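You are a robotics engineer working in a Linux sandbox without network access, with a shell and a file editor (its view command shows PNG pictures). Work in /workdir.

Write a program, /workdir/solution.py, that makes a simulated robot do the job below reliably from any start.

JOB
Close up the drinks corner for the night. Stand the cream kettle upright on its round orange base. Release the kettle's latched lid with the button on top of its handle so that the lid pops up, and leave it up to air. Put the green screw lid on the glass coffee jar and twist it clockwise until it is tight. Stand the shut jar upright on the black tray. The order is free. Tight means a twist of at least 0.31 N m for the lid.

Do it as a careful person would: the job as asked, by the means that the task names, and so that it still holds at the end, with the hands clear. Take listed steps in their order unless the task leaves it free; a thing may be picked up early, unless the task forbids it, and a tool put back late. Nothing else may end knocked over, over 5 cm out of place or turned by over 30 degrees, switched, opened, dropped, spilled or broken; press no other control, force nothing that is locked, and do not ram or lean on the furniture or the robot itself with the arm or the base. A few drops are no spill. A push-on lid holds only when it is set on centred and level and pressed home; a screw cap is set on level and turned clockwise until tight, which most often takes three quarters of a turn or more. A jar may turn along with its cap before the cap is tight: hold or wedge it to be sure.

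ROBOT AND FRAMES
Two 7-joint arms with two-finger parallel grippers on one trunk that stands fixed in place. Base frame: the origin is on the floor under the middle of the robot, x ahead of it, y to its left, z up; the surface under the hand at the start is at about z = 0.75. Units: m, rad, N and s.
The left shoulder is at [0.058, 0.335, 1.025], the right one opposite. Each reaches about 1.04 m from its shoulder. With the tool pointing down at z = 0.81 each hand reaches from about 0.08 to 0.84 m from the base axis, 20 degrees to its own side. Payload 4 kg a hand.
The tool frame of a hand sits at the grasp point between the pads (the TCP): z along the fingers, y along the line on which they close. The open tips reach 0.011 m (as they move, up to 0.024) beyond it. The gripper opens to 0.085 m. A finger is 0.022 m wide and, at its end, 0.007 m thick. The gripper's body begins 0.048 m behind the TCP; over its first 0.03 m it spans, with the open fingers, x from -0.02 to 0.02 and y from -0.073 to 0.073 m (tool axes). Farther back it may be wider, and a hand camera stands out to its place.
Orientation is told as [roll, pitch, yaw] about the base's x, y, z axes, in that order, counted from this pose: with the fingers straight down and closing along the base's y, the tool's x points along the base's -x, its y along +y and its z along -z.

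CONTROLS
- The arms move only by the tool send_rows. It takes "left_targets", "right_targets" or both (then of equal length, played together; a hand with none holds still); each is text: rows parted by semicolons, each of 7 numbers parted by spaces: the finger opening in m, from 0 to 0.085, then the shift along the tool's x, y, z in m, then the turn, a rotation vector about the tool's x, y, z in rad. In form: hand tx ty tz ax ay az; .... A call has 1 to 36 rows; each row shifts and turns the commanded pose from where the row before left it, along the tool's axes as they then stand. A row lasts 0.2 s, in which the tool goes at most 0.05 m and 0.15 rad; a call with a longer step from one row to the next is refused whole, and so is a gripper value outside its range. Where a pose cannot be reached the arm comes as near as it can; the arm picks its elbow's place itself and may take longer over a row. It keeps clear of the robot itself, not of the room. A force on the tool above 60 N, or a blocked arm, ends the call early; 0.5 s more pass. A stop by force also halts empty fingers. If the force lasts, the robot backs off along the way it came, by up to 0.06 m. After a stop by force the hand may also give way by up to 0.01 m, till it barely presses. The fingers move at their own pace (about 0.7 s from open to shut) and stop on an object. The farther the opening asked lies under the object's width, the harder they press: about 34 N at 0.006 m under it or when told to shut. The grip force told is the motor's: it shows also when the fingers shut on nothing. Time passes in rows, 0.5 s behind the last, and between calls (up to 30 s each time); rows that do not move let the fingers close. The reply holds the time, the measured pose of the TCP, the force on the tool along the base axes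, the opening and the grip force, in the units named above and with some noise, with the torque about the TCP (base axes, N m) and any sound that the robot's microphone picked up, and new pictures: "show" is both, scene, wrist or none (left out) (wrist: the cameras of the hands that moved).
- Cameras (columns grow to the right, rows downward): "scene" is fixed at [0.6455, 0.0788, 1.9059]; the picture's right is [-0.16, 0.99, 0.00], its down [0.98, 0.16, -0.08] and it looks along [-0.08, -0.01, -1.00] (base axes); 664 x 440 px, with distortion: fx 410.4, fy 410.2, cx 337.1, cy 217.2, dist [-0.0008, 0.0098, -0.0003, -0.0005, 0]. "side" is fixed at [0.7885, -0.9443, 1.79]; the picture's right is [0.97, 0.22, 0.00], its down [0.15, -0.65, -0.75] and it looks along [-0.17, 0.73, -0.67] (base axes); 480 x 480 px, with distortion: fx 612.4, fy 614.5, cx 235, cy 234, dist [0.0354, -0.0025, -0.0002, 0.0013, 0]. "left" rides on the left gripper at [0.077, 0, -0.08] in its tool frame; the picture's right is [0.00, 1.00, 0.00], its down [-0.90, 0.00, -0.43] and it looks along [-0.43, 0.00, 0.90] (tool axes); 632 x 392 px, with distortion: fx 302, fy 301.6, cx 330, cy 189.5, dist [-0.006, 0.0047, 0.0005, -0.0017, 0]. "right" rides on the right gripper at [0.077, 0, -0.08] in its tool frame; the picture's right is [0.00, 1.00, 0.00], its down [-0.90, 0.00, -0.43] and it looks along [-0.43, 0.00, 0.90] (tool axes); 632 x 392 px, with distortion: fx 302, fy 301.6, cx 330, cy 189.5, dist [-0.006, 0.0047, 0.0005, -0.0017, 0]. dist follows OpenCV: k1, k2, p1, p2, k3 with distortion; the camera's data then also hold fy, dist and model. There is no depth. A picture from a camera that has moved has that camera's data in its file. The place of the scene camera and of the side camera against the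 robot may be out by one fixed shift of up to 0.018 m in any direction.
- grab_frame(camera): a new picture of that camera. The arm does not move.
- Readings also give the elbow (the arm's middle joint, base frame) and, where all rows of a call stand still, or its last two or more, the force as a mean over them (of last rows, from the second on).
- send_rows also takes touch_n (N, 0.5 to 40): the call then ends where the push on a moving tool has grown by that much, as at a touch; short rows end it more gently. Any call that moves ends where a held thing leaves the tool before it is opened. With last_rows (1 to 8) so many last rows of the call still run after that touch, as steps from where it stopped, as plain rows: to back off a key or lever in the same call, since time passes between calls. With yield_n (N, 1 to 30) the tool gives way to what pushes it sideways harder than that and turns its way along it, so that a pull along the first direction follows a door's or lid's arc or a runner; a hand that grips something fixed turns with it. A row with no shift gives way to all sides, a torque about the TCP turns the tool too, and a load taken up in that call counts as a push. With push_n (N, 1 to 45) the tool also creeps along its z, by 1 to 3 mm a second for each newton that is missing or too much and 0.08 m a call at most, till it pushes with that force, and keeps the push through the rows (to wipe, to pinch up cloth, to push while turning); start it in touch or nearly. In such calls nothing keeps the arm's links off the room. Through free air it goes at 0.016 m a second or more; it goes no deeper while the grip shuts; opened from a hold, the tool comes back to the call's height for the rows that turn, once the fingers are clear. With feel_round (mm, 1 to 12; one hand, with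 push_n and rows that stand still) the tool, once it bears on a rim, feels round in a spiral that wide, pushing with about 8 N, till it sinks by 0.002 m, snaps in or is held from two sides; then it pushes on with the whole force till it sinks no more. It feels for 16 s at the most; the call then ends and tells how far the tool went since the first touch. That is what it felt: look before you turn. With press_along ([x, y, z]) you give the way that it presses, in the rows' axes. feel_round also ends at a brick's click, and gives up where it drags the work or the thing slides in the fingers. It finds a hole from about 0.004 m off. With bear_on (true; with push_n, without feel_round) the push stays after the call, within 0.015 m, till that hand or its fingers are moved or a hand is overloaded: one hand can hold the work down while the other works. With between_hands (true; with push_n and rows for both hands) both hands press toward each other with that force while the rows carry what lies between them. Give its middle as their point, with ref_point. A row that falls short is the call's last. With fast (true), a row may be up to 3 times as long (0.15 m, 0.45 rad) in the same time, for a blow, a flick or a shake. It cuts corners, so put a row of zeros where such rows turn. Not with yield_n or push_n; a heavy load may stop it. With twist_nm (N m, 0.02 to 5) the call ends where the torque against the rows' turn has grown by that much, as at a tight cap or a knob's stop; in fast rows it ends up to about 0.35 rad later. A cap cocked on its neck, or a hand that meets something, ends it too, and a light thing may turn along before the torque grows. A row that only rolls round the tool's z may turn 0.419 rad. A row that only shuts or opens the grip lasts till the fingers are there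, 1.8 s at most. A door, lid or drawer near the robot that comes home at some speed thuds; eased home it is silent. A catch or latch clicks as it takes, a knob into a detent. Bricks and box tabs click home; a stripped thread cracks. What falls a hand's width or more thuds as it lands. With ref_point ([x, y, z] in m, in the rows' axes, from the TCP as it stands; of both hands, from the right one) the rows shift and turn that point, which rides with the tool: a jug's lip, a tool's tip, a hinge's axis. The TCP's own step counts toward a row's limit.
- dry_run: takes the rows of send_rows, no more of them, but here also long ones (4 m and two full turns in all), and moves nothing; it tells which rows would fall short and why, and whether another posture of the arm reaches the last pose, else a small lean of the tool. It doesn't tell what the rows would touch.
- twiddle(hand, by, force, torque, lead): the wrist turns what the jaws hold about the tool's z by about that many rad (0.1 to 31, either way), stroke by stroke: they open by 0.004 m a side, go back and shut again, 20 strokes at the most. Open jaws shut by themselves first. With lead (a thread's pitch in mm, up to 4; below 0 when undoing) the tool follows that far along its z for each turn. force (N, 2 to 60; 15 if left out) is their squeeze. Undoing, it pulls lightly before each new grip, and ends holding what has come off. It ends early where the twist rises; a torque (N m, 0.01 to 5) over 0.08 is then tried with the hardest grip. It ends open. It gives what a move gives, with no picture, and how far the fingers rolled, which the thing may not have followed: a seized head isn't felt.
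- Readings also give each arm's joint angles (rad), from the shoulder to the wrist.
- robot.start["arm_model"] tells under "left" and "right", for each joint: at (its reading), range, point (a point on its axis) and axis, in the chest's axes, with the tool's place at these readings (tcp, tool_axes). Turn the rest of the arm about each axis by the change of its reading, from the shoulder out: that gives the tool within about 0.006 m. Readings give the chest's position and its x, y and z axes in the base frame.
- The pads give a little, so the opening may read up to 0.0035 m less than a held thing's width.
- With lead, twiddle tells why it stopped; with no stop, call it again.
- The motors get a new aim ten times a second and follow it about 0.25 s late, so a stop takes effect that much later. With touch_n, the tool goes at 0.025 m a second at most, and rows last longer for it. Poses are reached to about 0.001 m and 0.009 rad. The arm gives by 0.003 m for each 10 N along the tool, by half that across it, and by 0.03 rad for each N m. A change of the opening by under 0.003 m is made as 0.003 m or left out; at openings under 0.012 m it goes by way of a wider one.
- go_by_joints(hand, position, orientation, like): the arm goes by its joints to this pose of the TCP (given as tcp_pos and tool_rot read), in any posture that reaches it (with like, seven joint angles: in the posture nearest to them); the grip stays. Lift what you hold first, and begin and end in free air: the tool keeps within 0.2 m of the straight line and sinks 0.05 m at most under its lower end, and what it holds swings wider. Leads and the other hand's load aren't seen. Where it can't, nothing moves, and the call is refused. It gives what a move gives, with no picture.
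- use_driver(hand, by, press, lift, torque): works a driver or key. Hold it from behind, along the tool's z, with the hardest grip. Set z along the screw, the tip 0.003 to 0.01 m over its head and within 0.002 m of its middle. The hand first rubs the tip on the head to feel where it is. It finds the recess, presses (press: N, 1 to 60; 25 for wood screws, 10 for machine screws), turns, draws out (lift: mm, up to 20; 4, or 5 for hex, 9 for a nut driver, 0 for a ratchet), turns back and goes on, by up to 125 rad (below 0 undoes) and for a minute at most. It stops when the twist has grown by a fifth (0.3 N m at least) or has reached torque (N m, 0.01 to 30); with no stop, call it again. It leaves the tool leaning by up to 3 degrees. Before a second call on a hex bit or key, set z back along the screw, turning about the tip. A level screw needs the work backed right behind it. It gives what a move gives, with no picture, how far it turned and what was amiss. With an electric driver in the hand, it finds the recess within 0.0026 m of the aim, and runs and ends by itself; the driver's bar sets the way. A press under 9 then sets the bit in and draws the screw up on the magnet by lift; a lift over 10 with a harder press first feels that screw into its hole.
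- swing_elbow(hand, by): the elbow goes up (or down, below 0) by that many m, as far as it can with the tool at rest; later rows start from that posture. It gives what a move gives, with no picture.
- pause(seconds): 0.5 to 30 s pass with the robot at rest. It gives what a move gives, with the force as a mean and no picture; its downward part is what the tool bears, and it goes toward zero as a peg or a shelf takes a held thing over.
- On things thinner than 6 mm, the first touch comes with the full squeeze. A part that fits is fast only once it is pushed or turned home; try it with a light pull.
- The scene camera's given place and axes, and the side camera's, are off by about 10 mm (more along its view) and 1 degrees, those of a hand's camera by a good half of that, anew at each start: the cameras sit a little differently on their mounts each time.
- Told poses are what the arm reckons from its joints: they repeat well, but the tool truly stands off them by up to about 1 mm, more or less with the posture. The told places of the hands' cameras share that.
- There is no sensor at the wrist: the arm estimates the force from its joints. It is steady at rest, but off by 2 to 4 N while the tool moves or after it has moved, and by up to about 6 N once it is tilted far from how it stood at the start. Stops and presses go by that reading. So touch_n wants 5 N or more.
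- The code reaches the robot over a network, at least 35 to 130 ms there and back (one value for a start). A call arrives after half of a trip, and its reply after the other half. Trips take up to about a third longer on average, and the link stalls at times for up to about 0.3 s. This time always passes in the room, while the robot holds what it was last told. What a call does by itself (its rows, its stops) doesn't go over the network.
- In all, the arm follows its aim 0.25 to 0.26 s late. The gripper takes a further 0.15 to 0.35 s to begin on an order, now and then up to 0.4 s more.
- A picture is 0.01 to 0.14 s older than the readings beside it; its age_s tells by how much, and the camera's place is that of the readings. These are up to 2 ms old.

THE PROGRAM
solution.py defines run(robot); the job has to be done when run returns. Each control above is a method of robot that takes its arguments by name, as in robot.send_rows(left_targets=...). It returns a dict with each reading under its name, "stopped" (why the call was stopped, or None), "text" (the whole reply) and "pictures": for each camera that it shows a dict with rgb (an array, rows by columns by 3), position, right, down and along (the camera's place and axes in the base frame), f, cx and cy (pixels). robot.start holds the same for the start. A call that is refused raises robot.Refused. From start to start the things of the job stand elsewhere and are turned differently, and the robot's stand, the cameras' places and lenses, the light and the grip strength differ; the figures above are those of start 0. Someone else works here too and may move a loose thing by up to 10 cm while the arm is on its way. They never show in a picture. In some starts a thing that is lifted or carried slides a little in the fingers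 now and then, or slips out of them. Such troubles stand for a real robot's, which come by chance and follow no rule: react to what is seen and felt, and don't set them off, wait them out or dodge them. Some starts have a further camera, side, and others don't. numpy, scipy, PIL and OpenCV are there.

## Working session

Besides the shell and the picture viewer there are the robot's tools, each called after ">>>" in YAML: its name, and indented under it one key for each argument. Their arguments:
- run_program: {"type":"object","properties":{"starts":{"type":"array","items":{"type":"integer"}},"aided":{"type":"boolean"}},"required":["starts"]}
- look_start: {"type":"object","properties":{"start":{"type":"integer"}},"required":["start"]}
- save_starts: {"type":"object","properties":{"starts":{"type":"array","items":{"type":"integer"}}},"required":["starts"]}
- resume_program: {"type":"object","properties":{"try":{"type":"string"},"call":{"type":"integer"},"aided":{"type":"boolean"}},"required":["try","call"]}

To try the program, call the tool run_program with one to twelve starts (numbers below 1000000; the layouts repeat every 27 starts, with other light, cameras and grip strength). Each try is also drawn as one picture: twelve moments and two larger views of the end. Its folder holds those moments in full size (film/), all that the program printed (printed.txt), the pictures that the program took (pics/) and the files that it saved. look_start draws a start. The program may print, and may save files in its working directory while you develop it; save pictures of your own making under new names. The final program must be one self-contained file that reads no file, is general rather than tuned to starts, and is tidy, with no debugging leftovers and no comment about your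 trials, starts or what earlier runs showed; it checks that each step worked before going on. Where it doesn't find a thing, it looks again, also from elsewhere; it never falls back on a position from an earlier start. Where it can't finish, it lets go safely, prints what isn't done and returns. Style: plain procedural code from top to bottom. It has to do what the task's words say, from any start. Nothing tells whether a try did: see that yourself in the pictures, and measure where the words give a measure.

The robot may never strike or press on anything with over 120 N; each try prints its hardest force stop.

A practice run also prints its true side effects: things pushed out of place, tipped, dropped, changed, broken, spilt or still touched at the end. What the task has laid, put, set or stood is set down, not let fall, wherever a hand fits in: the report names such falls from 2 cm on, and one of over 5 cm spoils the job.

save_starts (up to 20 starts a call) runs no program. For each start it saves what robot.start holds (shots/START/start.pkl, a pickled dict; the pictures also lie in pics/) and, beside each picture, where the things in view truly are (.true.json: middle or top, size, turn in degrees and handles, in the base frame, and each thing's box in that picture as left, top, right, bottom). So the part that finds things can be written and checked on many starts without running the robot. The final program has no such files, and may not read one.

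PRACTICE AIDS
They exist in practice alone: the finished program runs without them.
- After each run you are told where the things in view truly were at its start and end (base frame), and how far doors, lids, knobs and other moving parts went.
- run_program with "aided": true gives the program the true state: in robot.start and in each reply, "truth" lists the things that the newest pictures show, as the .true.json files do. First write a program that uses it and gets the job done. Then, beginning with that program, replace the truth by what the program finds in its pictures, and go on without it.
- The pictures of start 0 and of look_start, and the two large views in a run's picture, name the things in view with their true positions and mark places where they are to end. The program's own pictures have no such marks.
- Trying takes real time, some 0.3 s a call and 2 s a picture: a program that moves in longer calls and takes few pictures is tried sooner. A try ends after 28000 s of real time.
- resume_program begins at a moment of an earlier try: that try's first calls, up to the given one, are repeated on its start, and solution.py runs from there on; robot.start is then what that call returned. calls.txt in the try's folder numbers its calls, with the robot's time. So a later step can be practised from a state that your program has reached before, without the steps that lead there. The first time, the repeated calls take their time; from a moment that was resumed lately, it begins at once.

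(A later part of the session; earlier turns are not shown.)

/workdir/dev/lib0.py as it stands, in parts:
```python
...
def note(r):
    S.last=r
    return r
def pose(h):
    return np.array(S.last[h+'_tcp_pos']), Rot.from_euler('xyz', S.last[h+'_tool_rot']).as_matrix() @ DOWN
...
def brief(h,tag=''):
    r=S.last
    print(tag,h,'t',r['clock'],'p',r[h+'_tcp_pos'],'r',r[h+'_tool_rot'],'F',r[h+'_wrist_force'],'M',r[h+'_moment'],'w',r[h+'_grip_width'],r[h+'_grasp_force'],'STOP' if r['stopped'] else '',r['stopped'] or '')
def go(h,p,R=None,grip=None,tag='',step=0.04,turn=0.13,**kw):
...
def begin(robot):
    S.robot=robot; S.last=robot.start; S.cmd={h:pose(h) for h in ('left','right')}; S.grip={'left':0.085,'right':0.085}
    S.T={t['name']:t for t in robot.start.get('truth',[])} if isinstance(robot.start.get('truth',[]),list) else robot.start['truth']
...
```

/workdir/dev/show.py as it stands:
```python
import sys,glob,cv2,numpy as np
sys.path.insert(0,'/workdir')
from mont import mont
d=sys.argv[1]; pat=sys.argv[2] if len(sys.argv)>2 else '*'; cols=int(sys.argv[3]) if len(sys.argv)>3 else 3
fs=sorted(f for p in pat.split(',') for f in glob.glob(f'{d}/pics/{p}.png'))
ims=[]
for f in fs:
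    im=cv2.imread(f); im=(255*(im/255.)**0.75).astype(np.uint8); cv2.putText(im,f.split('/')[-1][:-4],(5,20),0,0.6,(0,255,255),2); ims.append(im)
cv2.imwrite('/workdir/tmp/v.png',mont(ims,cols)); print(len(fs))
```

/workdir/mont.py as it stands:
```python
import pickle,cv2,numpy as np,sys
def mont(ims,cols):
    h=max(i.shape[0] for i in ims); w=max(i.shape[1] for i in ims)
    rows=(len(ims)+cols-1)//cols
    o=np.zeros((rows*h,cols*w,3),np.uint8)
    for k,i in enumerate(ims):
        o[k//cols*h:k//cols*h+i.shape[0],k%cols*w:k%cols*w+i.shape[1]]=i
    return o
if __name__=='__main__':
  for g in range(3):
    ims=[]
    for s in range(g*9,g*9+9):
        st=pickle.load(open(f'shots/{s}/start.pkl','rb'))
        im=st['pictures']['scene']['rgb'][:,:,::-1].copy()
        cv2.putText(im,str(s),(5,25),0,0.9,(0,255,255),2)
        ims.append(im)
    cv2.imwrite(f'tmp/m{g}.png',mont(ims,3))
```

>>> run_program:
  starts: [0]
  aided: true

```text
start 0: the program ran to its end; ended at 96 s after 95 calls; force stops 0; side effects: kettle base was pushed out of place; picture: runs/010_start0/film.png
truly, at the start (base frame, m): electric kettle middle [0.74, 0.123, 0.824], turned -90.0 degrees; kettle base top [0.933, 0.252, 0.766], turned -9.0 degrees; kettle lid middle [0.74, 0.14, 0.896], turned to 0.0 degrees (shut 0.0, open 80.0); coffee jar middle [0.383, 0.208, 0.804], turned 120.0 degrees; tea tray top [0.479, -0.115, 0.755], turned 96.0 degrees; desk light switch rocker middle [0.23, 0.484, 1.143], turned to 7.0 degrees (shut -7.0, open 7.0); leather tray middle [0.479, -0.115, 0.761], turned 96.0 degrees; lid middle [0.52, 0.2, 0.763], turned -90.0 degrees; kettle lid button middle [0.74, 0.067, 0.898], slid to -0.0 (shut 0.0, open 0.003)
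truly, at the end (base frame, m): electric kettle middle [0.908, 0.224, 0.832], turned -102.0 degrees; kettle base top [0.999, 0.278, 0.767], turned -6.0 degrees; kettle lid middle [0.877, 0.182, 0.959], turned to 80.0 degrees (shut 0.0, open 80.0); coffee jar middle [0.383, 0.208, 0.804], turned 120.0 degrees; tea tray top [0.479, -0.115, 0.755], turned 96.0 degrees; kettle lid button middle [0.883, 0.164, 0.898], slid to -0.0 (shut 0.0, open 0.003); stoneware cup middle [0.869, 0.025, 0.785], turned 44.0 degrees; kettle switch middle [0.906, 0.169, 0.768], turned to -0.0 degrees (shut 0.0, open 14.0); stoneware cup middle [0.977, 0.029, 0.785], turned -90.0 degrees; stoneware cup middle [0.868, -0.063, 0.785], turned 111.0 degrees; kettle cord middle [0.911, 0.301, 0.755]; mobile phone middle [0.713, 0.329, 0.755], turned -84.0 degrees; stoneware cup middle [0.968, -0.063, 0.785], turned -23.0 degrees; kettle base middle [1.0, 0.278, 0.766], turned -6.0 degrees; earbud case lid middle [0.832, 0.396, 0.77], turned to -0.0 degrees (shut 0.0, open 100.0); earbud case middle [0.832, 0.396, 0.757], turned -66.0 degrees
truly, parts that move: kettle lid turns from 0 (shut) to 80 (open) degrees: 0 at the start, 0 to 80 on the way, 80 at the end; desk light switch rocker turns from -7 (shut) to 7 (open) degrees: 7 at the start, 7 to 7 on the way, 7 at the end; kettle lid button slides from 0 (shut) to 3 (open) mm: -0 at the start, -0 to 2.2 on the way, -0 at the end; kettle switch turns from 0 (shut) to 14 (open) degrees: -0 at the start, -0 to -0 on the way, -0 at the end; earbud case lid turns from 0 (shut) to 100 (open) degrees: -0 at the start, -0 to -0 on the way, -0 at the end
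s asked; the commanded pose now lies on the row's line, as far along as the tool got
=== off (-0.007, 0) foot [-13.2   1.9   2. ] [ 0.015 -0.013  1.   ] 1 w 0.0143 F [0.5, -0.1, -8.3]
   down -0.0028 foot [-11.2  -0.1   0. ] 0 [0.766, 0.914] w 0.0143 F [-2.1, -0.1, -3.8] stopped in row 5 (left hand): the force on the tool changed by as much as was asked; the commanded pose now lies on the row's line, as far along as the tool got
=== off (0, 0) foot [-7.5 -2.1  2.1] [0.031 0.014 0.999] 2 w 0.0147 F [-1.6, 2.8, -7.9]
   down -0.0018 foot [-7.2 -1.1  2.1] 1 [0.765, 0.917] w 0.0147 F [-1.1, 1.1, -5.1] stopped in row 4 (left hand): the force on the tool changed by as much as was asked; the commanded pose now lies on the row's line, as far along as the tool got
set [-8.  -3.8 -3.9] 11 [0.74, 0.924]
[-1.4, 0.7, -0.8]
clock: 92.6
left_tcp_pos: [0.8744, 0.1639, 0.9223]
left_tool_rot: [0.0, 0.787, 2.938]
left_wrist_force: [-1.7, -0.3, 4.8]
left_moment: [-0.17, -0.17, 0.02]
left_grip_width: 0.0
left_grasp_force: 24.8
left_joint angles: [-0.014, 0.965, -0.476, 1.119, 0.878, 0.415, -0.599]
left_elbow: [0.4041, 0.341, 1.267]
right_tcp_pos: [0.4001, -0.2498, 1.0997]
right_tool_rot: [-0.002, 0.0, 0.0]
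right_wrist_force: [-0.9, 0.2, 0.8]
right_moment: [0.01, -0.17, -0.04]
right_grip_width: 0.0851
right_grasp_force: 0.2
right_joint angles: [-0.11, 0.106, -0.38, 1.583, 0.04, 1.461, 2.868]
right_elbow: [0.1012, -0.3401, 1.443]
left joints allow a turn about the tool's z of: [3.84, -3.84]
chest position: [-0.0002, -0.0002, 1.0246]
chest axes: [[1.0, 0.0, 0.0002], [0.0, 1.0, 0.0001], [-0.0002, -0.0001, 1.0]]
heard: click
stops so far: 8
pressed [ 0.00115316 -0.00012842 -0.00280229]
   T electric kettle [0.908, 0.224, 0.832] yaw -102.0 tilt 11 [0.739, 0.924] None None
   T kettle lid [0.886, 0.21, 0.948] yaw None tilt None None 49.2 [0.886, 0.175, 0.899]
   T kettle lid button [0.884, 0.164, 0.895] yaw None tilt None None 0.0022 None
force: 0.1
right_joint angles: [-0.11, 0.106, -0.38, 1.583, 0.04, 1.461, 2.868]
right_elbow: [0.1012, -0.3401, 1.443]
left joints allow a turn about the tool's z of: [3.84, -3.665]
chest position: [-0.0, -0.0001, 1.0246]
chest axes: [[1.0, 0.0, 0.0], [0.0, 1.0, 0.0], [0.0, 0.0, 1.0]]
stops so far: 8
   T electric kettle [0.908, 0.224, 0.832] yaw -102.0 tilt 11 [0.74, 0.924] None None
   T kettle lid [0.877, 0.182, 0.959] yaw None tilt None None 80.0 [0.886, 0.176, 0.899]
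   T kettle lid button [0.883, 0.164, 0.898] yaw None tilt None None -0.0 None
```

```bash
cd /workdir; head -18 runs/010_start0/printed.txt | cut -c1-130; python3 dev/show.py runs/010_start0 '1[3-9]*' 3
```

```text
plan [ 0.62  0.69  0.    1.67  1.36  0.43 -1.81] 0.0 0.86
=== off (0, 0) foot [-2.6  2.7  3.1] [ 0.004 -0.032  0.999] 2 w 0.0152 F [-4.5, 0.7, -8.2]
   down -0.0035 foot [-0.1  0.8  2.2] 3 [0.763, 0.918] w 0.0156 F [-7.5, -0.9, -5.8] None
=== off (0.003, 0) foot [-1.5 -5.1  4.1] [0.031 0.014 0.999] 1 w 0.0147 F [-1.8, 0.0, -8.6]
   down -0.0033 foot [ 1.3 -3.9  2. ] 1 [0.766, 0.917] w 0.0147 F [-3.8, 0.5, -5.8] stopped in row 5 (left hand): the force on the
=== off (0.006, 0) foot [ 0.2 -3.9  4. ] [0.019 0.013 1.   ] 1 w 0.0147 F [-2.7, -1.1, -8.2]
   down -0.0038 foot [ 2.1 -2.9  2. ] 1 [0.766, 0.916] w 0.0147 F [-3.4, -0.5, -4.8] stopped in row 5 (left hand): the force on th
=== off (0.009, 0) foot [ 3.2 -0.9  4. ] [ 0.019 -0.001  1.   ] 1 w 0.0147 F [-2.6, 2.4, -9.2]
   down -0.0012 foot [ 3.6 -1.7  3. ] 1 [0.768, 0.918] w 0.0147 F [-3.0, 0.4, -6.8] stopped in row 4 (left hand): the force on the
=== off (0, 0.005) foot [-7.2  4.9  4. ] [ 0.015 -0.013  1.   ] 1 w 0.0143 F [1.1, 0.5, -8.8]
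   down -0.0035 foot [-4.2  3.9  2. ] 0 [0.767, 0.916] w 0.0143 F [0.6, 0.2, -5.5] stopped in row 4 (left hand): the force on the 
=== off (0, -0.005) foot [-6.8 -5.9  1. ] [ 0.019 -0.001  1.   ] 1 w 0.0143 F [-3.1, 2.1, -7.4]
   down -0.002 foot [-4.2 -5.1  1. ] 0 [0.766, 0.915] w 0.0143 F [-2.9, 2.2, -5.8] stopped in row 5 (left hand): the force on the 
=== off (-0.007, 0) foot [-13.2   1.9   2. ] [ 0.015 -0.013  1.   ] 1 w 0.0143 F [0.5, -0.1, -8.3]
   down -0.0028 foot [-11.2  -0.1   0. ] 0 [0.766, 0.914] w 0.0143 F [-2.1, -0.1, -3.8] stopped in row 5 (left hand): the force on
=== off (0, 0) foot [-7.5 -2.1  2.1] [0.031 0.014 0.999] 2 w 0.0147 F [-1.6, 2.8, -7.9]
   down -0.0018 foot [-7.2 -1.1  2.1] 1 [0.765, 0.917] w 0.0147 F [-1.1, 1.1, -5.1] stopped in row 4 (left hand): the force on the
set [-8.  -3.8 -3.9] 11 [0.74, 0.924]Traceback (most recent call last):
  File "/workdir/dev/show.py", line 9, in <module>
    cv2.imwrite('/workdir/tmp/v.png',mont(ims,cols)); print(len(fs))
                                     ~~~~^^^^^^^^^^
  File "/workdir/mont.py", line 3, in mont
    h=max(i.shape[0] for i in ims); w=max(i.shape[1] for i in ims)
ValueError: max() iterable argument is empty
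```

View /workdir/runs/010_start0/film.png

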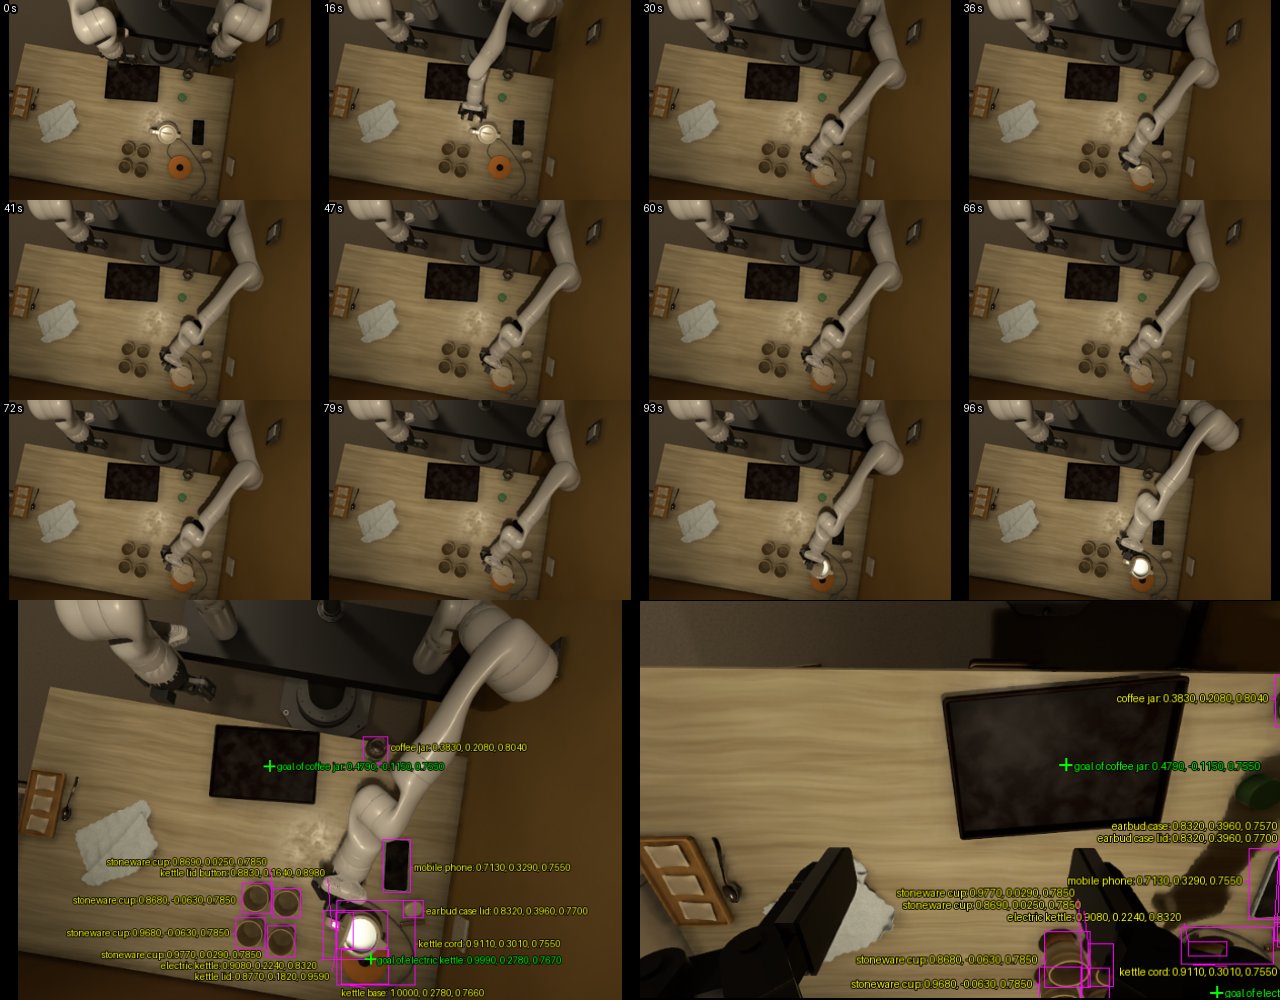

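```bash
cd /workdir; for f in runs/010_start0/pics/*_left.json; do echo $(basename $f) $(cut -c1-45 $f); done; head -20 runs/010_start0/calls.txt | tr '\n' ';'; python3 dev/show.py runs/010_start0 '00[1-9]*_left,01*_left,02*_left,01*_side' 3
```

```text
000_left.json {"position": [0.306, 0.2537, 1.222], "right":
009_left.json {"position": [0.7313, 0.0441, 0.959], "right"
018_left.json {"position": [0.8925, 0.1554, 0.9776], "right
029_left.json {"position": [0.8962, 0.1593, 0.9831], "right
039_left.json {"position": [0.9023, 0.1582, 0.9836], "right
049_left.json {"position": [0.9098, 0.1589, 0.9834], "right
059_left.json {"position": [0.8977, 0.1637, 0.9824], "right
069_left.json {"position": [0.8999, 0.1546, 0.9803], "right
079_left.json {"position": [0.8923, 0.1611, 0.9807], "right
089_left.json {"position": [0.9012, 0.16, 0.9816], "right":
095_left.json {"position": [0.8548, 0.1799, 1.0395], "right
099_left.json {"position": [0.8538, 0.1799, 1.0999], "right
101_left.json {"position": [0.8703, 0.1622, 1.0501], "right
104_left.json {"position": [0.8721, 0.1641, 1.033], "right"
107_left.json {"position": [0.8073, 0.1381, 1.1327], "right
1 1.6 s send_rows;2 1.6 s grab_frame;3 15.8 s go_by_joints;4 17.8 s send_rows;5 20.2 s send_rows;6 21.8 s send_rows;7 21.8 s grab_frame;8 25.9 s send_rows;9 29.6 s send_rows;10 29.6 s grab_frame;11 31.3 s send_rows;12 31.4 s grab_frame;13 33.2 s send_rows;14 33.2 s grab_frame;15 33.3 s grab_frame;16 35.7 s send_rows;17 35.8 s grab_frame;18 36.8 s send_rows;19 36.9 s grab_frame;20 38.9 s send_rows;6
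```

View /workdir/tmp/v.png

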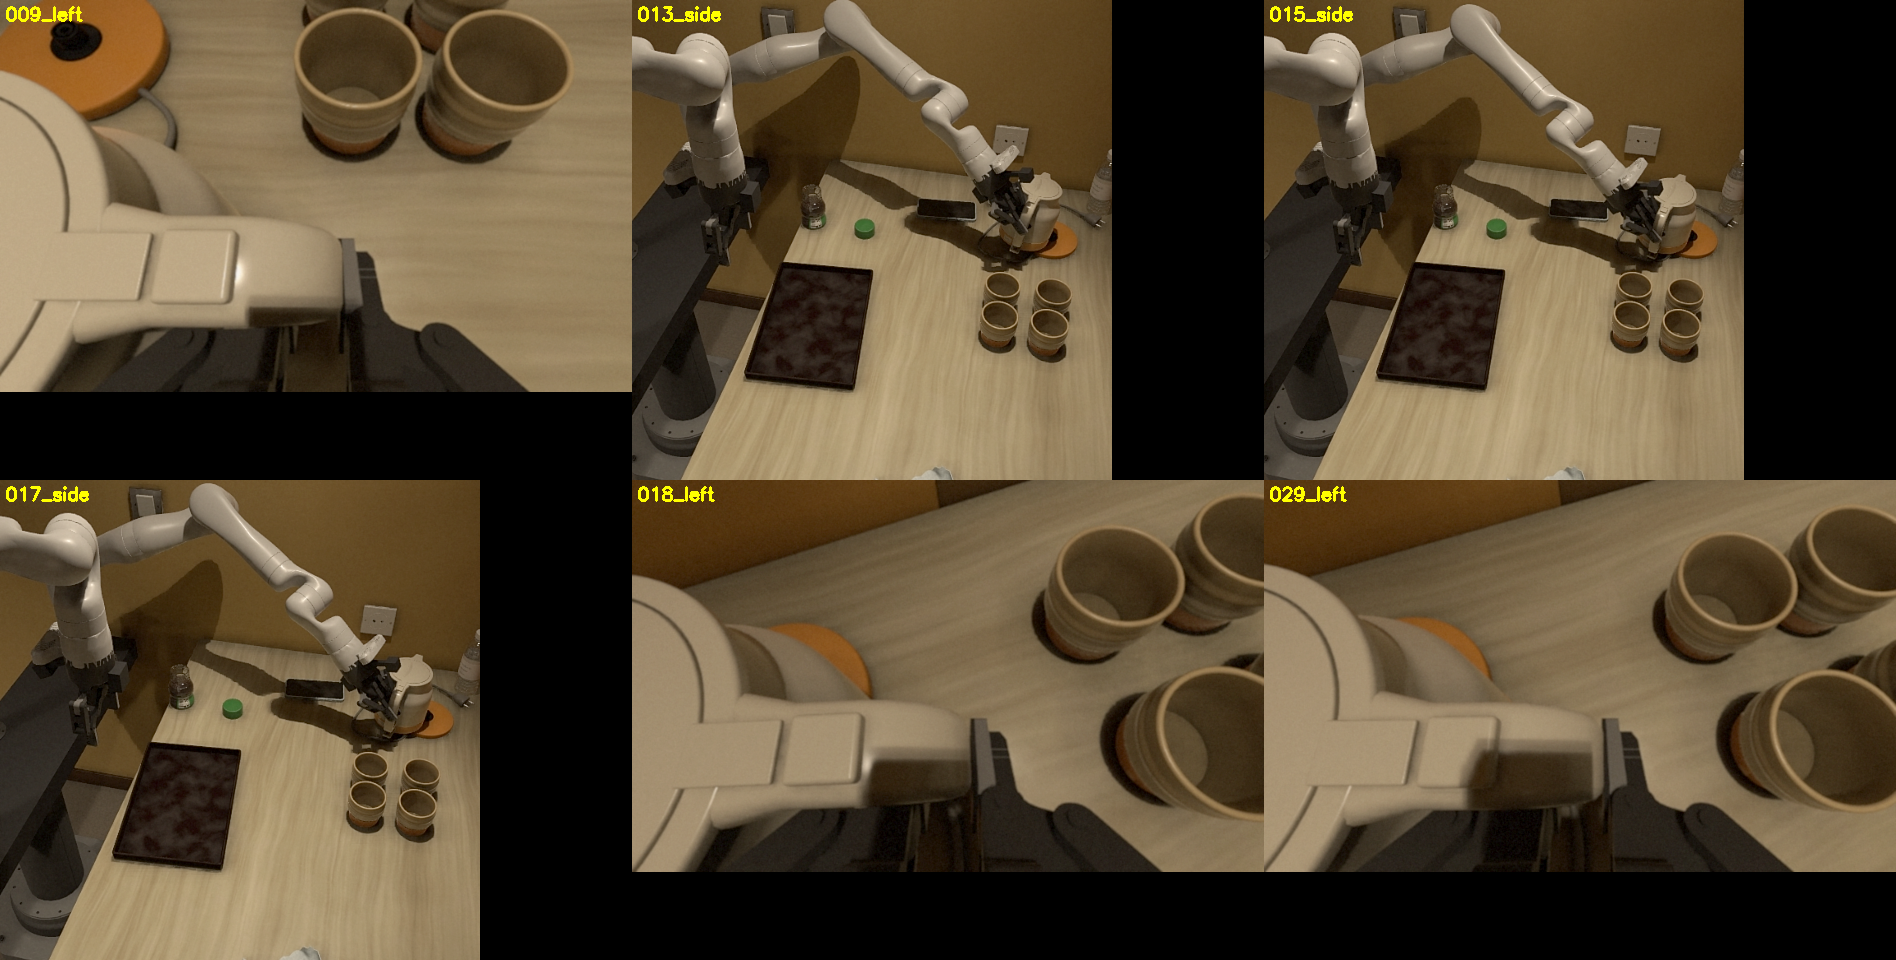

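```bash
cd /workdir; cat > dev/e7.py <<'E'
def run(robot):
    begin(robot); print(list(robot.start.keys())); brief('left')
    p,R=pose('left'); c=np.array([0.74,0.14,0.81]); B=np.array([0.933,0.252,0.766])
    Rz=Rot.from_euler('z',-0.35).as_matrix()
    R1=Rz@R; p1=B+Rz@(p-c)+[0,0,0.03]; print('goal',p1)
    for s in (0.25,0.5,0.75,1):
        r=go('left',p+(p1-p)*s,Rot.from_euler('z',-0.35*s).as_matrix()@R,step=0.015,turn=0.04); print(r['left_joint angles'],r['text'].split('chest axes')[1][60:])
    r=go('left',p1+[0,0,0.02],R1,step=0.005); print(r['left_joint angles'],r['text'].split('chest axes')[1][60:])
    r=note(robot.pause(seconds=3)); brief('left')
E
cat dev/kin.py dev/lib0.py dev/e7.py > solution.py
```

```text
(no output)
```

>>> resume_program:
  try: "runs/010_start0"
  call: 8
  aided: true

```text
start 0: the program ran to its end; ended at 39 s after 6 calls; force stops 0; side effects: kettle tipped; spilled 390 ml or g; something was spilt; picture: runs/011_start0/film.png
truly, at the start (base frame, m): electric kettle middle [0.74, 0.123, 0.824], turned -90.0 degrees; kettle base top [0.933, 0.252, 0.766], turned -9.0 degrees; kettle lid middle [0.74, 0.14, 0.896], turned to 0.0 degrees (shut 0.0, open 80.0); coffee jar middle [0.383, 0.208, 0.804], turned 120.0 degrees; tea tray top [0.479, -0.115, 0.755], turned 96.0 degrees; desk light switch rocker middle [0.23, 0.484, 1.143], turned to 7.0 degrees (shut -7.0, open 7.0); leather tray middle [0.479, -0.115, 0.761], turned 96.0 degrees; lid middle [0.52, 0.2, 0.763], turned -90.0 degrees; kettle lid button middle [0.74, 0.067, 0.898], slid to -0.0 (shut 0.0, open 0.003)
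truly, at the end (base frame, m): electric kettle middle [0.845, 0.216, 0.82], turned -15.0 degrees; kettle base top [0.938, 0.255, 0.766], turned -10.0 degrees; kettle lid middle [0.85, 0.289, 0.808], turned to 0.0 degrees (shut 0.0, open 80.0); coffee jar middle [0.383, 0.208, 0.804], turned 120.0 degrees; tea tray top [0.479, -0.115, 0.755], turned 96.0 degrees; kettle switch middle [0.884, 0.146, 0.848], turned to -0.0 degrees (shut 0.0, open 14.0); kettle lid button middle [0.915, 0.274, 0.837], slid to -0.0 (shut 0.0, open 0.003); kettle base middle [0.938, 0.255, 0.765], turned -10.0 degrees; stoneware cup middle [0.869, 0.025, 0.785], turned 44.0 degrees; kettle cord middle [0.879, 0.298, 0.754]; stoneware cup middle [0.977, 0.029, 0.785], turned -90.0 degrees; stoneware cup middle [0.868, -0.063, 0.785], turned 111.0 degrees; stoneware cup middle [0.968, -0.063, 0.785], turned -23.0 degrees; earbud case lid middle [0.832, 0.396, 0.77], turned to -0.0 degrees (shut 0.0, open 100.0); earbud case middle [0.832, 0.396, 0.757], turned -66.0 degrees; lipstick middle [0.875, 0.403, 0.755], turned -74.0 degrees
truly, parts that move: kettle lid turns from 0 (shut) to 80 (open) degrees: 0 at the start, 0 to 0 on the way, 0 at the end; desk light switch rocker turns from -7 (shut) to 7 (open) degrees: 7 at the start, 7 to 7 on the way, 7 at the end; kettle lid button slides from 0 (shut) to 3 (open) mm: -0 at the start, -0 to -0 on the way, -0 at the end; kettle switch turns from 0 (shut) to 14 (open) degrees: -0 at the start, -0 to -0 on the way, -0 at the end; earbud case lid turns from 0 (shut) to 100 (open) degrees: -0 at the start, -0 to -0 on the way, -0 at the end
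['stopped', 'text', 'clock', 'left_tcp_pos', 'left_tool_rot', 'left_wrist_force', 'left_moment', 'left_grip_width', 'left_grasp_force', 'left_joint angles', 'left_elbow', 'right_tcp_pos', 'right_tool_rot', 'right_wrist_force', 'right_moment', 'right_grip_width', 'right_grasp_force', 'right_joint angles', 'right_elbow', "left joints allow a turn about the tool's z of", 'chest position', 'chest axes', 'truth', 'pictures', 'arm_model']
 left t 25.9 p [0.7334, 0.0458, 0.909] r [-0.002, 0.777, -3.14] F [-1.7, 0.1, -14.8] M [-1.25, -0.34, -0.17] w 0.0152 33.9  
goal [0.89449917 0.16577422 0.895     ]
 left t 27.3 p [0.7755, 0.073, 0.9158] r [0.002, 0.794, 3.056] F [-2.4, -2.4, 1.9] M [0.07, -0.32, 0.08] w 0.0851 0.1  
[0.36, 0.798, -0.152, 1.421, 1.18, 0.374, -1.347] , 1.0]]
 left t 28.6 p [0.8178, 0.108, 0.9116] r [-0.022, 0.786, 2.948] F [2.2, -0.9, 13.1] M [0.3, -0.24, -0.25] w 0.0856 0.1  
[0.161, 0.869, -0.323, 1.316, 1.105, 0.361, -1.026] , 1.0]]
 left t 30.9 p [0.8476, 0.1353, 0.876] r [0.019, 0.757, 2.904] F [-1.5, 0.5, -0.9] M [-0.21, -0.26, -0.01] w 0.0851 0.1  
[0.0, 0.995, -0.494, 1.216, 1.042, 0.356, -0.757] 
 left t 33.0 p [0.896, 0.1654, 0.8971] r [-0.002, 0.775, 2.789] F [-1.6, 1.7, -1.0] M [-0.14, -0.32, -0.12] w 0.0851 0.0  
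[-0.141, 1.124, -0.763, 0.988, 0.948, 0.503, -0.319] 
 left t 35.1 p [0.8934, 0.1669, 0.9136] r [-0.003, 0.777, 2.796] F [-0.6, 2.1, -1.0] M [-0.18, -0.27, -0.21] w 0.0851 0.1  
[-0.155, 1.107, -0.801, 0.993, 0.983, 0.536, -0.344] 
 left t 38.7 p [0.8935, 0.1671, 0.9139] r [-0.003, 0.777, 2.796] F [-0.5, 2.2, -1.1] M [-0.2, -0.27, -0.22] w 0.0851 0.1
```

```bash
cd /workdir; sed -i "s/begin(robot); print(list(robot.start.keys()));/begin(robot); S.grip['left']=0.0;/" dev/e7.py; cat dev/kin.py dev/lib0.py dev/e7.py > solution.py
```

```text
(no output)
```

>>> resume_program:
  try: "runs/010_start0"
  call: 8

```text
start 0: the program ran to its end; ended at 40 s after 6 calls; force stops 0; side effects: kettle is still touched; picture: runs/012_start0/film.png
truly, at the start (base frame, m): electric kettle middle [0.74, 0.123, 0.824], turned -90.0 degrees; kettle base top [0.933, 0.252, 0.766], turned -9.0 degrees; kettle lid middle [0.74, 0.14, 0.896], turned to 0.0 degrees (shut 0.0, open 80.0); coffee jar middle [0.383, 0.208, 0.804], turned 120.0 degrees; tea tray top [0.479, -0.115, 0.755], turned 96.0 degrees; desk light switch rocker middle [0.23, 0.484, 1.143], turned to 7.0 degrees (shut -7.0, open 7.0); leather tray middle [0.479, -0.115, 0.761], turned 96.0 degrees; lid middle [0.52, 0.2, 0.763], turned -90.0 degrees; kettle lid button middle [0.74, 0.067, 0.898], slid to -0.0 (shut 0.0, open 0.003)
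truly, at the end (base frame, m): electric kettle middle [0.921, 0.236, 0.843], turned -111.0 degrees; kettle base top [0.928, 0.25, 0.767], turned -11.0 degrees; kettle lid middle [0.929, 0.255, 0.914], turned to 0.0 degrees (shut 0.0, open 80.0); coffee jar middle [0.383, 0.208, 0.804], turned 120.0 degrees; tea tray top [0.479, -0.115, 0.755], turned 96.0 degrees; kettle lid button middle [0.904, 0.187, 0.919], slid to -0.0 (shut 0.0, open 0.003); kettle switch middle [0.898, 0.176, 0.787], turned to 0.0 degrees (shut 0.0, open 14.0); kettle base middle [0.928, 0.25, 0.765], turned -11.0 degrees; stoneware cup middle [0.869, 0.025, 0.785], turned 44.0 degrees; kettle cord middle [0.875, 0.297, 0.755]; stoneware cup middle [0.977, 0.029, 0.785], turned -90.0 degrees; stoneware cup middle [0.868, -0.063, 0.785], turned 111.0 degrees; stoneware cup middle [0.968, -0.063, 0.785], turned -23.0 degrees; earbud case lid middle [0.832, 0.396, 0.77], turned to -0.0 degrees (shut 0.0, open 100.0); earbud case middle [0.832, 0.396, 0.757], turned -66.0 degrees; lipstick middle [0.875, 0.403, 0.755], turned -74.0 degrees
truly, parts that move: kettle lid turns from 0 (shut) to 80 (open) degrees: 0 at the start, 0 to 0 on the way, 0 at the end; desk light switch rocker turns from -7 (shut) to 7 (open) degrees: 7 at the start, 7 to 7 on the way, 7 at the end; kettle lid button slides from 0 (shut) to 3 (open) mm: -0 at the start, -0 to -0 on the way, -0 at the end; kettle switch turns from 0 (shut) to 14 (open) degrees: 0 at the start, 0 to 0 on the way, 0 at the end; earbud case lid turns from 0 (shut) to 100 (open) degrees: -0 at the start, -0 to -0 on the way, -0 at the end
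 left t 25.9 p [0.7334, 0.0458, 0.909] r [-0.002, 0.777, -3.14] F [-1.7, 0.1, -14.8] M [-1.25, -0.34, -0.17] w 0.0152 33.9  
goal [0.89449917 0.16577422 0.895     ]
 left t 27.3 p [0.7737, 0.075, 0.9052] r [0.007, 0.775, 3.063] F [-1.2, 0.0, -14.5] M [-1.24, -0.15, 0.01] w 0.0152 34.1  
[0.351, 0.808, -0.159, 1.422, 1.162, 0.372, -1.333] 
 left t 29.7 p [0.8136, 0.1055, 0.8997] r [-0.009, 0.773, 2.96] F [-1.2, 0.9, -12.6] M [-1.4, 0.16, -0.1] w 0.0156 34.1  
[0.141, 0.885, -0.367, 1.328, 1.183, 0.375, -1.094] , 1.0]]
 left t 31.2 p [0.851, 0.1361, 0.8829] r [0.006, 0.756, 2.892] F [-1.9, -0.4, -10.9] M [-1.01, 0.05, -0.01] w 0.0147 33.5  
[-0.037, 1.014, -0.588, 1.192, 1.124, 0.424, -0.771] , 1.0]]
 left t 33.1 p [0.8904, 0.165, 0.8671] r [-0.007, 0.756, 2.78] F [-1.2, 1.6, -8.6] M [-0.4, -0.29, 0.05] w 0.0143 33.9 STOP stopped in row 4 (left hand): the arm was blocked; the commanded pose is now the measured one
[-0.154, 1.166, -0.791, 1.014, 1.047, 0.494, -0.38] , 1.0]]
stops so far: 1
stopped in row 4 (left hand): the arm was blocked; the commanded pose is now the measured one
 left t 36.3 p [0.8885, 0.1646, 0.8709] r [0.028, 0.731, 2.812] F [0.2, -0.3, -10.5] M [-0.7, -0.08, -0.08] w 0.0147 33.5 STOP stopped in row 10 (left hand): the arm was blocked; the commanded pose is now the measured one
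[-0.173, 1.187, -0.878, 0.984, 1.077, 0.569, -0.372] , 1.0]]
stops so far: 2
stopped in row 10 (left hand): the arm was blocked; the commanded pose is now the measured one
 left t 39.9 p [0.8889, 0.1653, 0.8718] r [0.035, 0.728, 2.82] F [0.1, -1.3, -8.5] M [-0.64, -0.13, -0.14] w 0.0147 33.4
```

```bash
cd /workdir; ls; ls dev runs; cat dev/kin.py; cat dev/lib0.py
```

```text
dev
mont.py
pics
runs
shots
solution.py
start0
summ.py
tmp
dev:
e1.py
e2.py
e3.py
e4.py
e5.py
e6.py
e7.py
kin.py
lib0.py
show.py
vt.py

runs:
003_start0
004_start0
005_start0
006_start0
007_start6
008_start6
009_start0
010_start0
011_start0
012_start0
import numpy as np, pickle
from scipy.spatial.transform import Rotation as Rot
DOWN = np.diag([-1.0, 1.0, -1.0])
def skew(a): return np.array([[0,-a[2],a[1]],[a[2],0,-a[0]],[-a[1],a[0],0.]])
def mkarm(st,h):
    m=st['arm_model'][h]; C=np.array(st['chest axes']).T; c=np.array(st['chest position'])
    ax=np.array(m['axis'])@C.T; ax/=np.linalg.norm(ax,axis=1)[:,None]
    K=np.array([skew(a) for a in ax])
    return dict(at=np.array(m['at']),lim=np.array(m['range']),pt=np.array(m['point'])@C.T+c,ax=ax,K=K,K2=K@K,tcp=C@m['tcp']+c,R=C@np.array(m['tool_axes']).T)
def fk(A,q):
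    d=q-A['at']; Rs=np.eye(3)+np.sin(d)[:,None,None]*A['K']+(1-np.cos(d))[:,None,None]*A['K2']
    R=np.eye(3); t=np.zeros(3); P=np.zeros((7,3)); W=np.zeros((7,3))
    for i in range(7):
        P[i]=R@A['pt'][i]+t; W[i]=R@A['ax'][i]
        R=R@Rs[i]; t=P[i]-R@A['pt'][i]
    p=R@A['tcp']+t
    return p,R@A['R'],P,W
def jac(p,P,W): return np.vstack([np.cross(W,p-P).T,W.T])
def track(A,q,p1,R1,n=30,w=np.ones(7),pull=0,rest=None):
    p0,R0,_,_=fk(A,q); rv=Rot.from_matrix(R1@R0.T).as_rotvec()
    for s in np.linspace(0,1,n+1)[1:]:
        pt=p0+s*(p1-p0); Rt=Rot.from_rotvec(rv*s).as_matrix()@R0
        for it in range(2):
            p,R,P,W=fk(A,q); J=jac(p,P,W); e=np.r_[pt-p,Rot.from_matrix(Rt@R.T).as_rotvec()]
            Ji=(J*w).T@np.linalg.inv((J*w)@J.T+1e-5*np.eye(6))
            q=q+Ji@e
            if pull: q=q+(np.eye(7)-Ji@J)@(rest-q)*pull
    return q
def solve(A,q,pt,Rt,bias=None,n=60):
    q=np.array(q,float)
    for it in range(n):
        p,R,P,W=fk(A,q); J=jac(p,P,W); e=np.r_[pt-p,Rot.from_matrix(Rt@R.T).as_rotvec()]
        Ji=J.T@np.linalg.inv(J@J.T+1e-4*np.eye(6)); dq=Ji@e
        if bias is not None and it<n-8:
            g=np.zeros(7); g[2]=bias-q[2]; dq=dq+(np.eye(7)-Ji@J)@g
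        q=q+dq*min(1,0.3/(np.abs(dq).max()+1e-9))
    q=(q+np.pi)%(2*np.pi)-np.pi
    return q,np.linalg.norm(e[:3])+0.2*np.linalg.norm(e[3:])
def posture(A,h,p,R,bias=0.0,flip=False):
    w=p-0.309*R[:,2]-A['pt'][1]; hd=np.arctan2(w[1],w[0]); best=None
    for q7 in (0,2,-2):
      for q5 in ((0,1,-1) if not flip else (2.5,-2.5)):
        q,e=solve(A,[-hd if h=='left' else hd,0.6,bias,1.4,q5,-1.0 if flip else 1.2,q7],p,R,bias,30)
        m=np.min(np.minimum(q-A['lim'][:,0],A['lim'][:,1]-q))
        sc=e*100-min(m,0.3)+(5 if (q[5]<0)!=flip else 0)
        if best is None or sc<best[0]: best=(sc,q,e,m)
        if e<1e-3 and m>0.05 and (q[5]<0)==flip: return q,e,m
    return best[1:]
import numpy as np, cv2, pickle, time, os
from scipy.spatial.transform import Rotation as Rot
DOWN = np.diag([-1.0, 1.0, -1.0])
class S: pass
LOG=[]
def note(r):
    S.last=r
    return r
def pose(h):
    return np.array(S.last[h+'_tcp_pos']), Rot.from_euler('xyz', S.last[h+'_tool_rot']).as_matrix() @ DOWN
def aim(yaw, tilt=0.0, roll=0.0):
    """tilt>0: fingers lean toward heading yaw; camera on the rear/under side for roll=0, on top for roll=pi"""
    return Rot.from_euler('ZY',[yaw,-tilt]).as_matrix() @ DOWN @ Rot.from_euler('z',roll).as_matrix()
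def rows_to(h, ways, grip, step=0.04, turn=0.13):
    p,R=pose(h)
    out=[]
    for q,Q in ways:
        q=np.array(q,float)
        rv=Rot.from_matrix(R.T@Q).as_rotvec()
        n=max(1,int(np.ceil(max(np.linalg.norm(q-p)/step,np.linalg.norm(rv)/turn))))
        d=(q-p)/n
        for i in range(n):
            out.append([grip,*(R.T@d),*(rv/n)])
            R=R@Rot.from_rotvec(rv/n).as_matrix()
        p=q
    return out
def txt(rows): return '; '.join(' '.join('%.5f'%v for v in r) for r in rows)
def brief(h,tag=''):
    r=S.last
    print(tag,h,'t',r['clock'],'p',r[h+'_tcp_pos'],'r',r[h+'_tool_rot'],'F',r[h+'_wrist_force'],'M',r[h+'_moment'],'w',r[h+'_grip_width'],r[h+'_grasp_force'],'STOP' if r['stopped'] else '',r['stopped'] or '')
def go(h,p,R=None,grip=None,tag='',step=0.04,turn=0.13,**kw):
    if grip is not None: S.grip[h]=grip
    if R is None: R=S.cmd[h][1]
    rows=rows_to(h,[(p,R)],S.grip[h],step,turn)
    for i in range(0,len(rows),36):
        r=note(S.robot.send_rows(**{h+'_targets':txt(rows[i:i+36])},**kw))
        if r['stopped']: break
    S.cmd[h]=pose(h) if r['stopped'] else (np.array(p,float),R)
    brief(h,tag)
    return r
def grip(h,w,tag='grip',**kw):
    S.grip[h]=w
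    r=note(S.robot.send_rows(**{h+'_targets':txt([[w,0,0,0,0,0,0]]*3)},**kw)); brief(h,tag); return r
def shot(cam,tag=''):
    r=S.robot.grab_frame(camera=cam)
    LOG.append((tag,cam,r))
    pickle.dump(LOG,open('log.pkl','wb'))
    return r
def begin(robot):
    S.robot=robot; S.last=robot.start; S.cmd={h:pose(h) for h in ('left','right')}; S.grip={'left':0.085,'right':0.085}
    S.T={t['name']:t for t in robot.start.get('truth',[])} if isinstance(robot.start.get('truth',[]),list) else robot.start['truth']
def look_from(h,cam,target,yaw,tag='',flip=False):
    cam=np.array(cam,float); a=np.array(target)-cam; a/=np.linalg.norm(a)
    y=np.array([-np.sin(yaw),np.cos(yaw),0.0]); y-=a*(y@a); y/=np.linalg.norm(y)
    dn=np.cross(a,y)
    c,s=0.9027,0.4302
    z=c*a-s*dn; x=-s*a-c*dn
    R=np.column_stack([x,y,z])
    go(h,cam-R@np.array([0.077,0,-0.08]),R,tag=tag)
    return shot(h,tag)
def jump(h,p,R,bias=0.0,flip=False,tag='jump'):
    A=mkarm(S.robot.start,h) if 'arm_model' in S.robot.start else S.arms[h]
    q,e,m=posture(A,h,np.array(p,float),R,bias,flip)
    print('plan',np.round(q,2),round(e,4),round(m,2))
    r=note(S.robot.go_by_joints(hand=h,position=[float(v) for v in p],orientation=[float(v) for v in Rot.from_matrix(R@DOWN).as_euler('xyz')],like=[float(v) for v in q]))
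    S.cmd[h]=(np.array(p,float),R); brief(h,tag); return r
def tr(r=None,names=('electric kettle','kettle lid','kettle base')):
    r=r or S.last
    for t in r.get('truth',[]):
        S.T[t['name']]=t
        if t['name'] in names: print('   T',t['name'],t.get('centre',t.get('top')),'yaw',t.get('yaw'),'tilt',t.get('tilt'),t.get('foot_top_z'),t.get('now'),t.get('pivot'))
```

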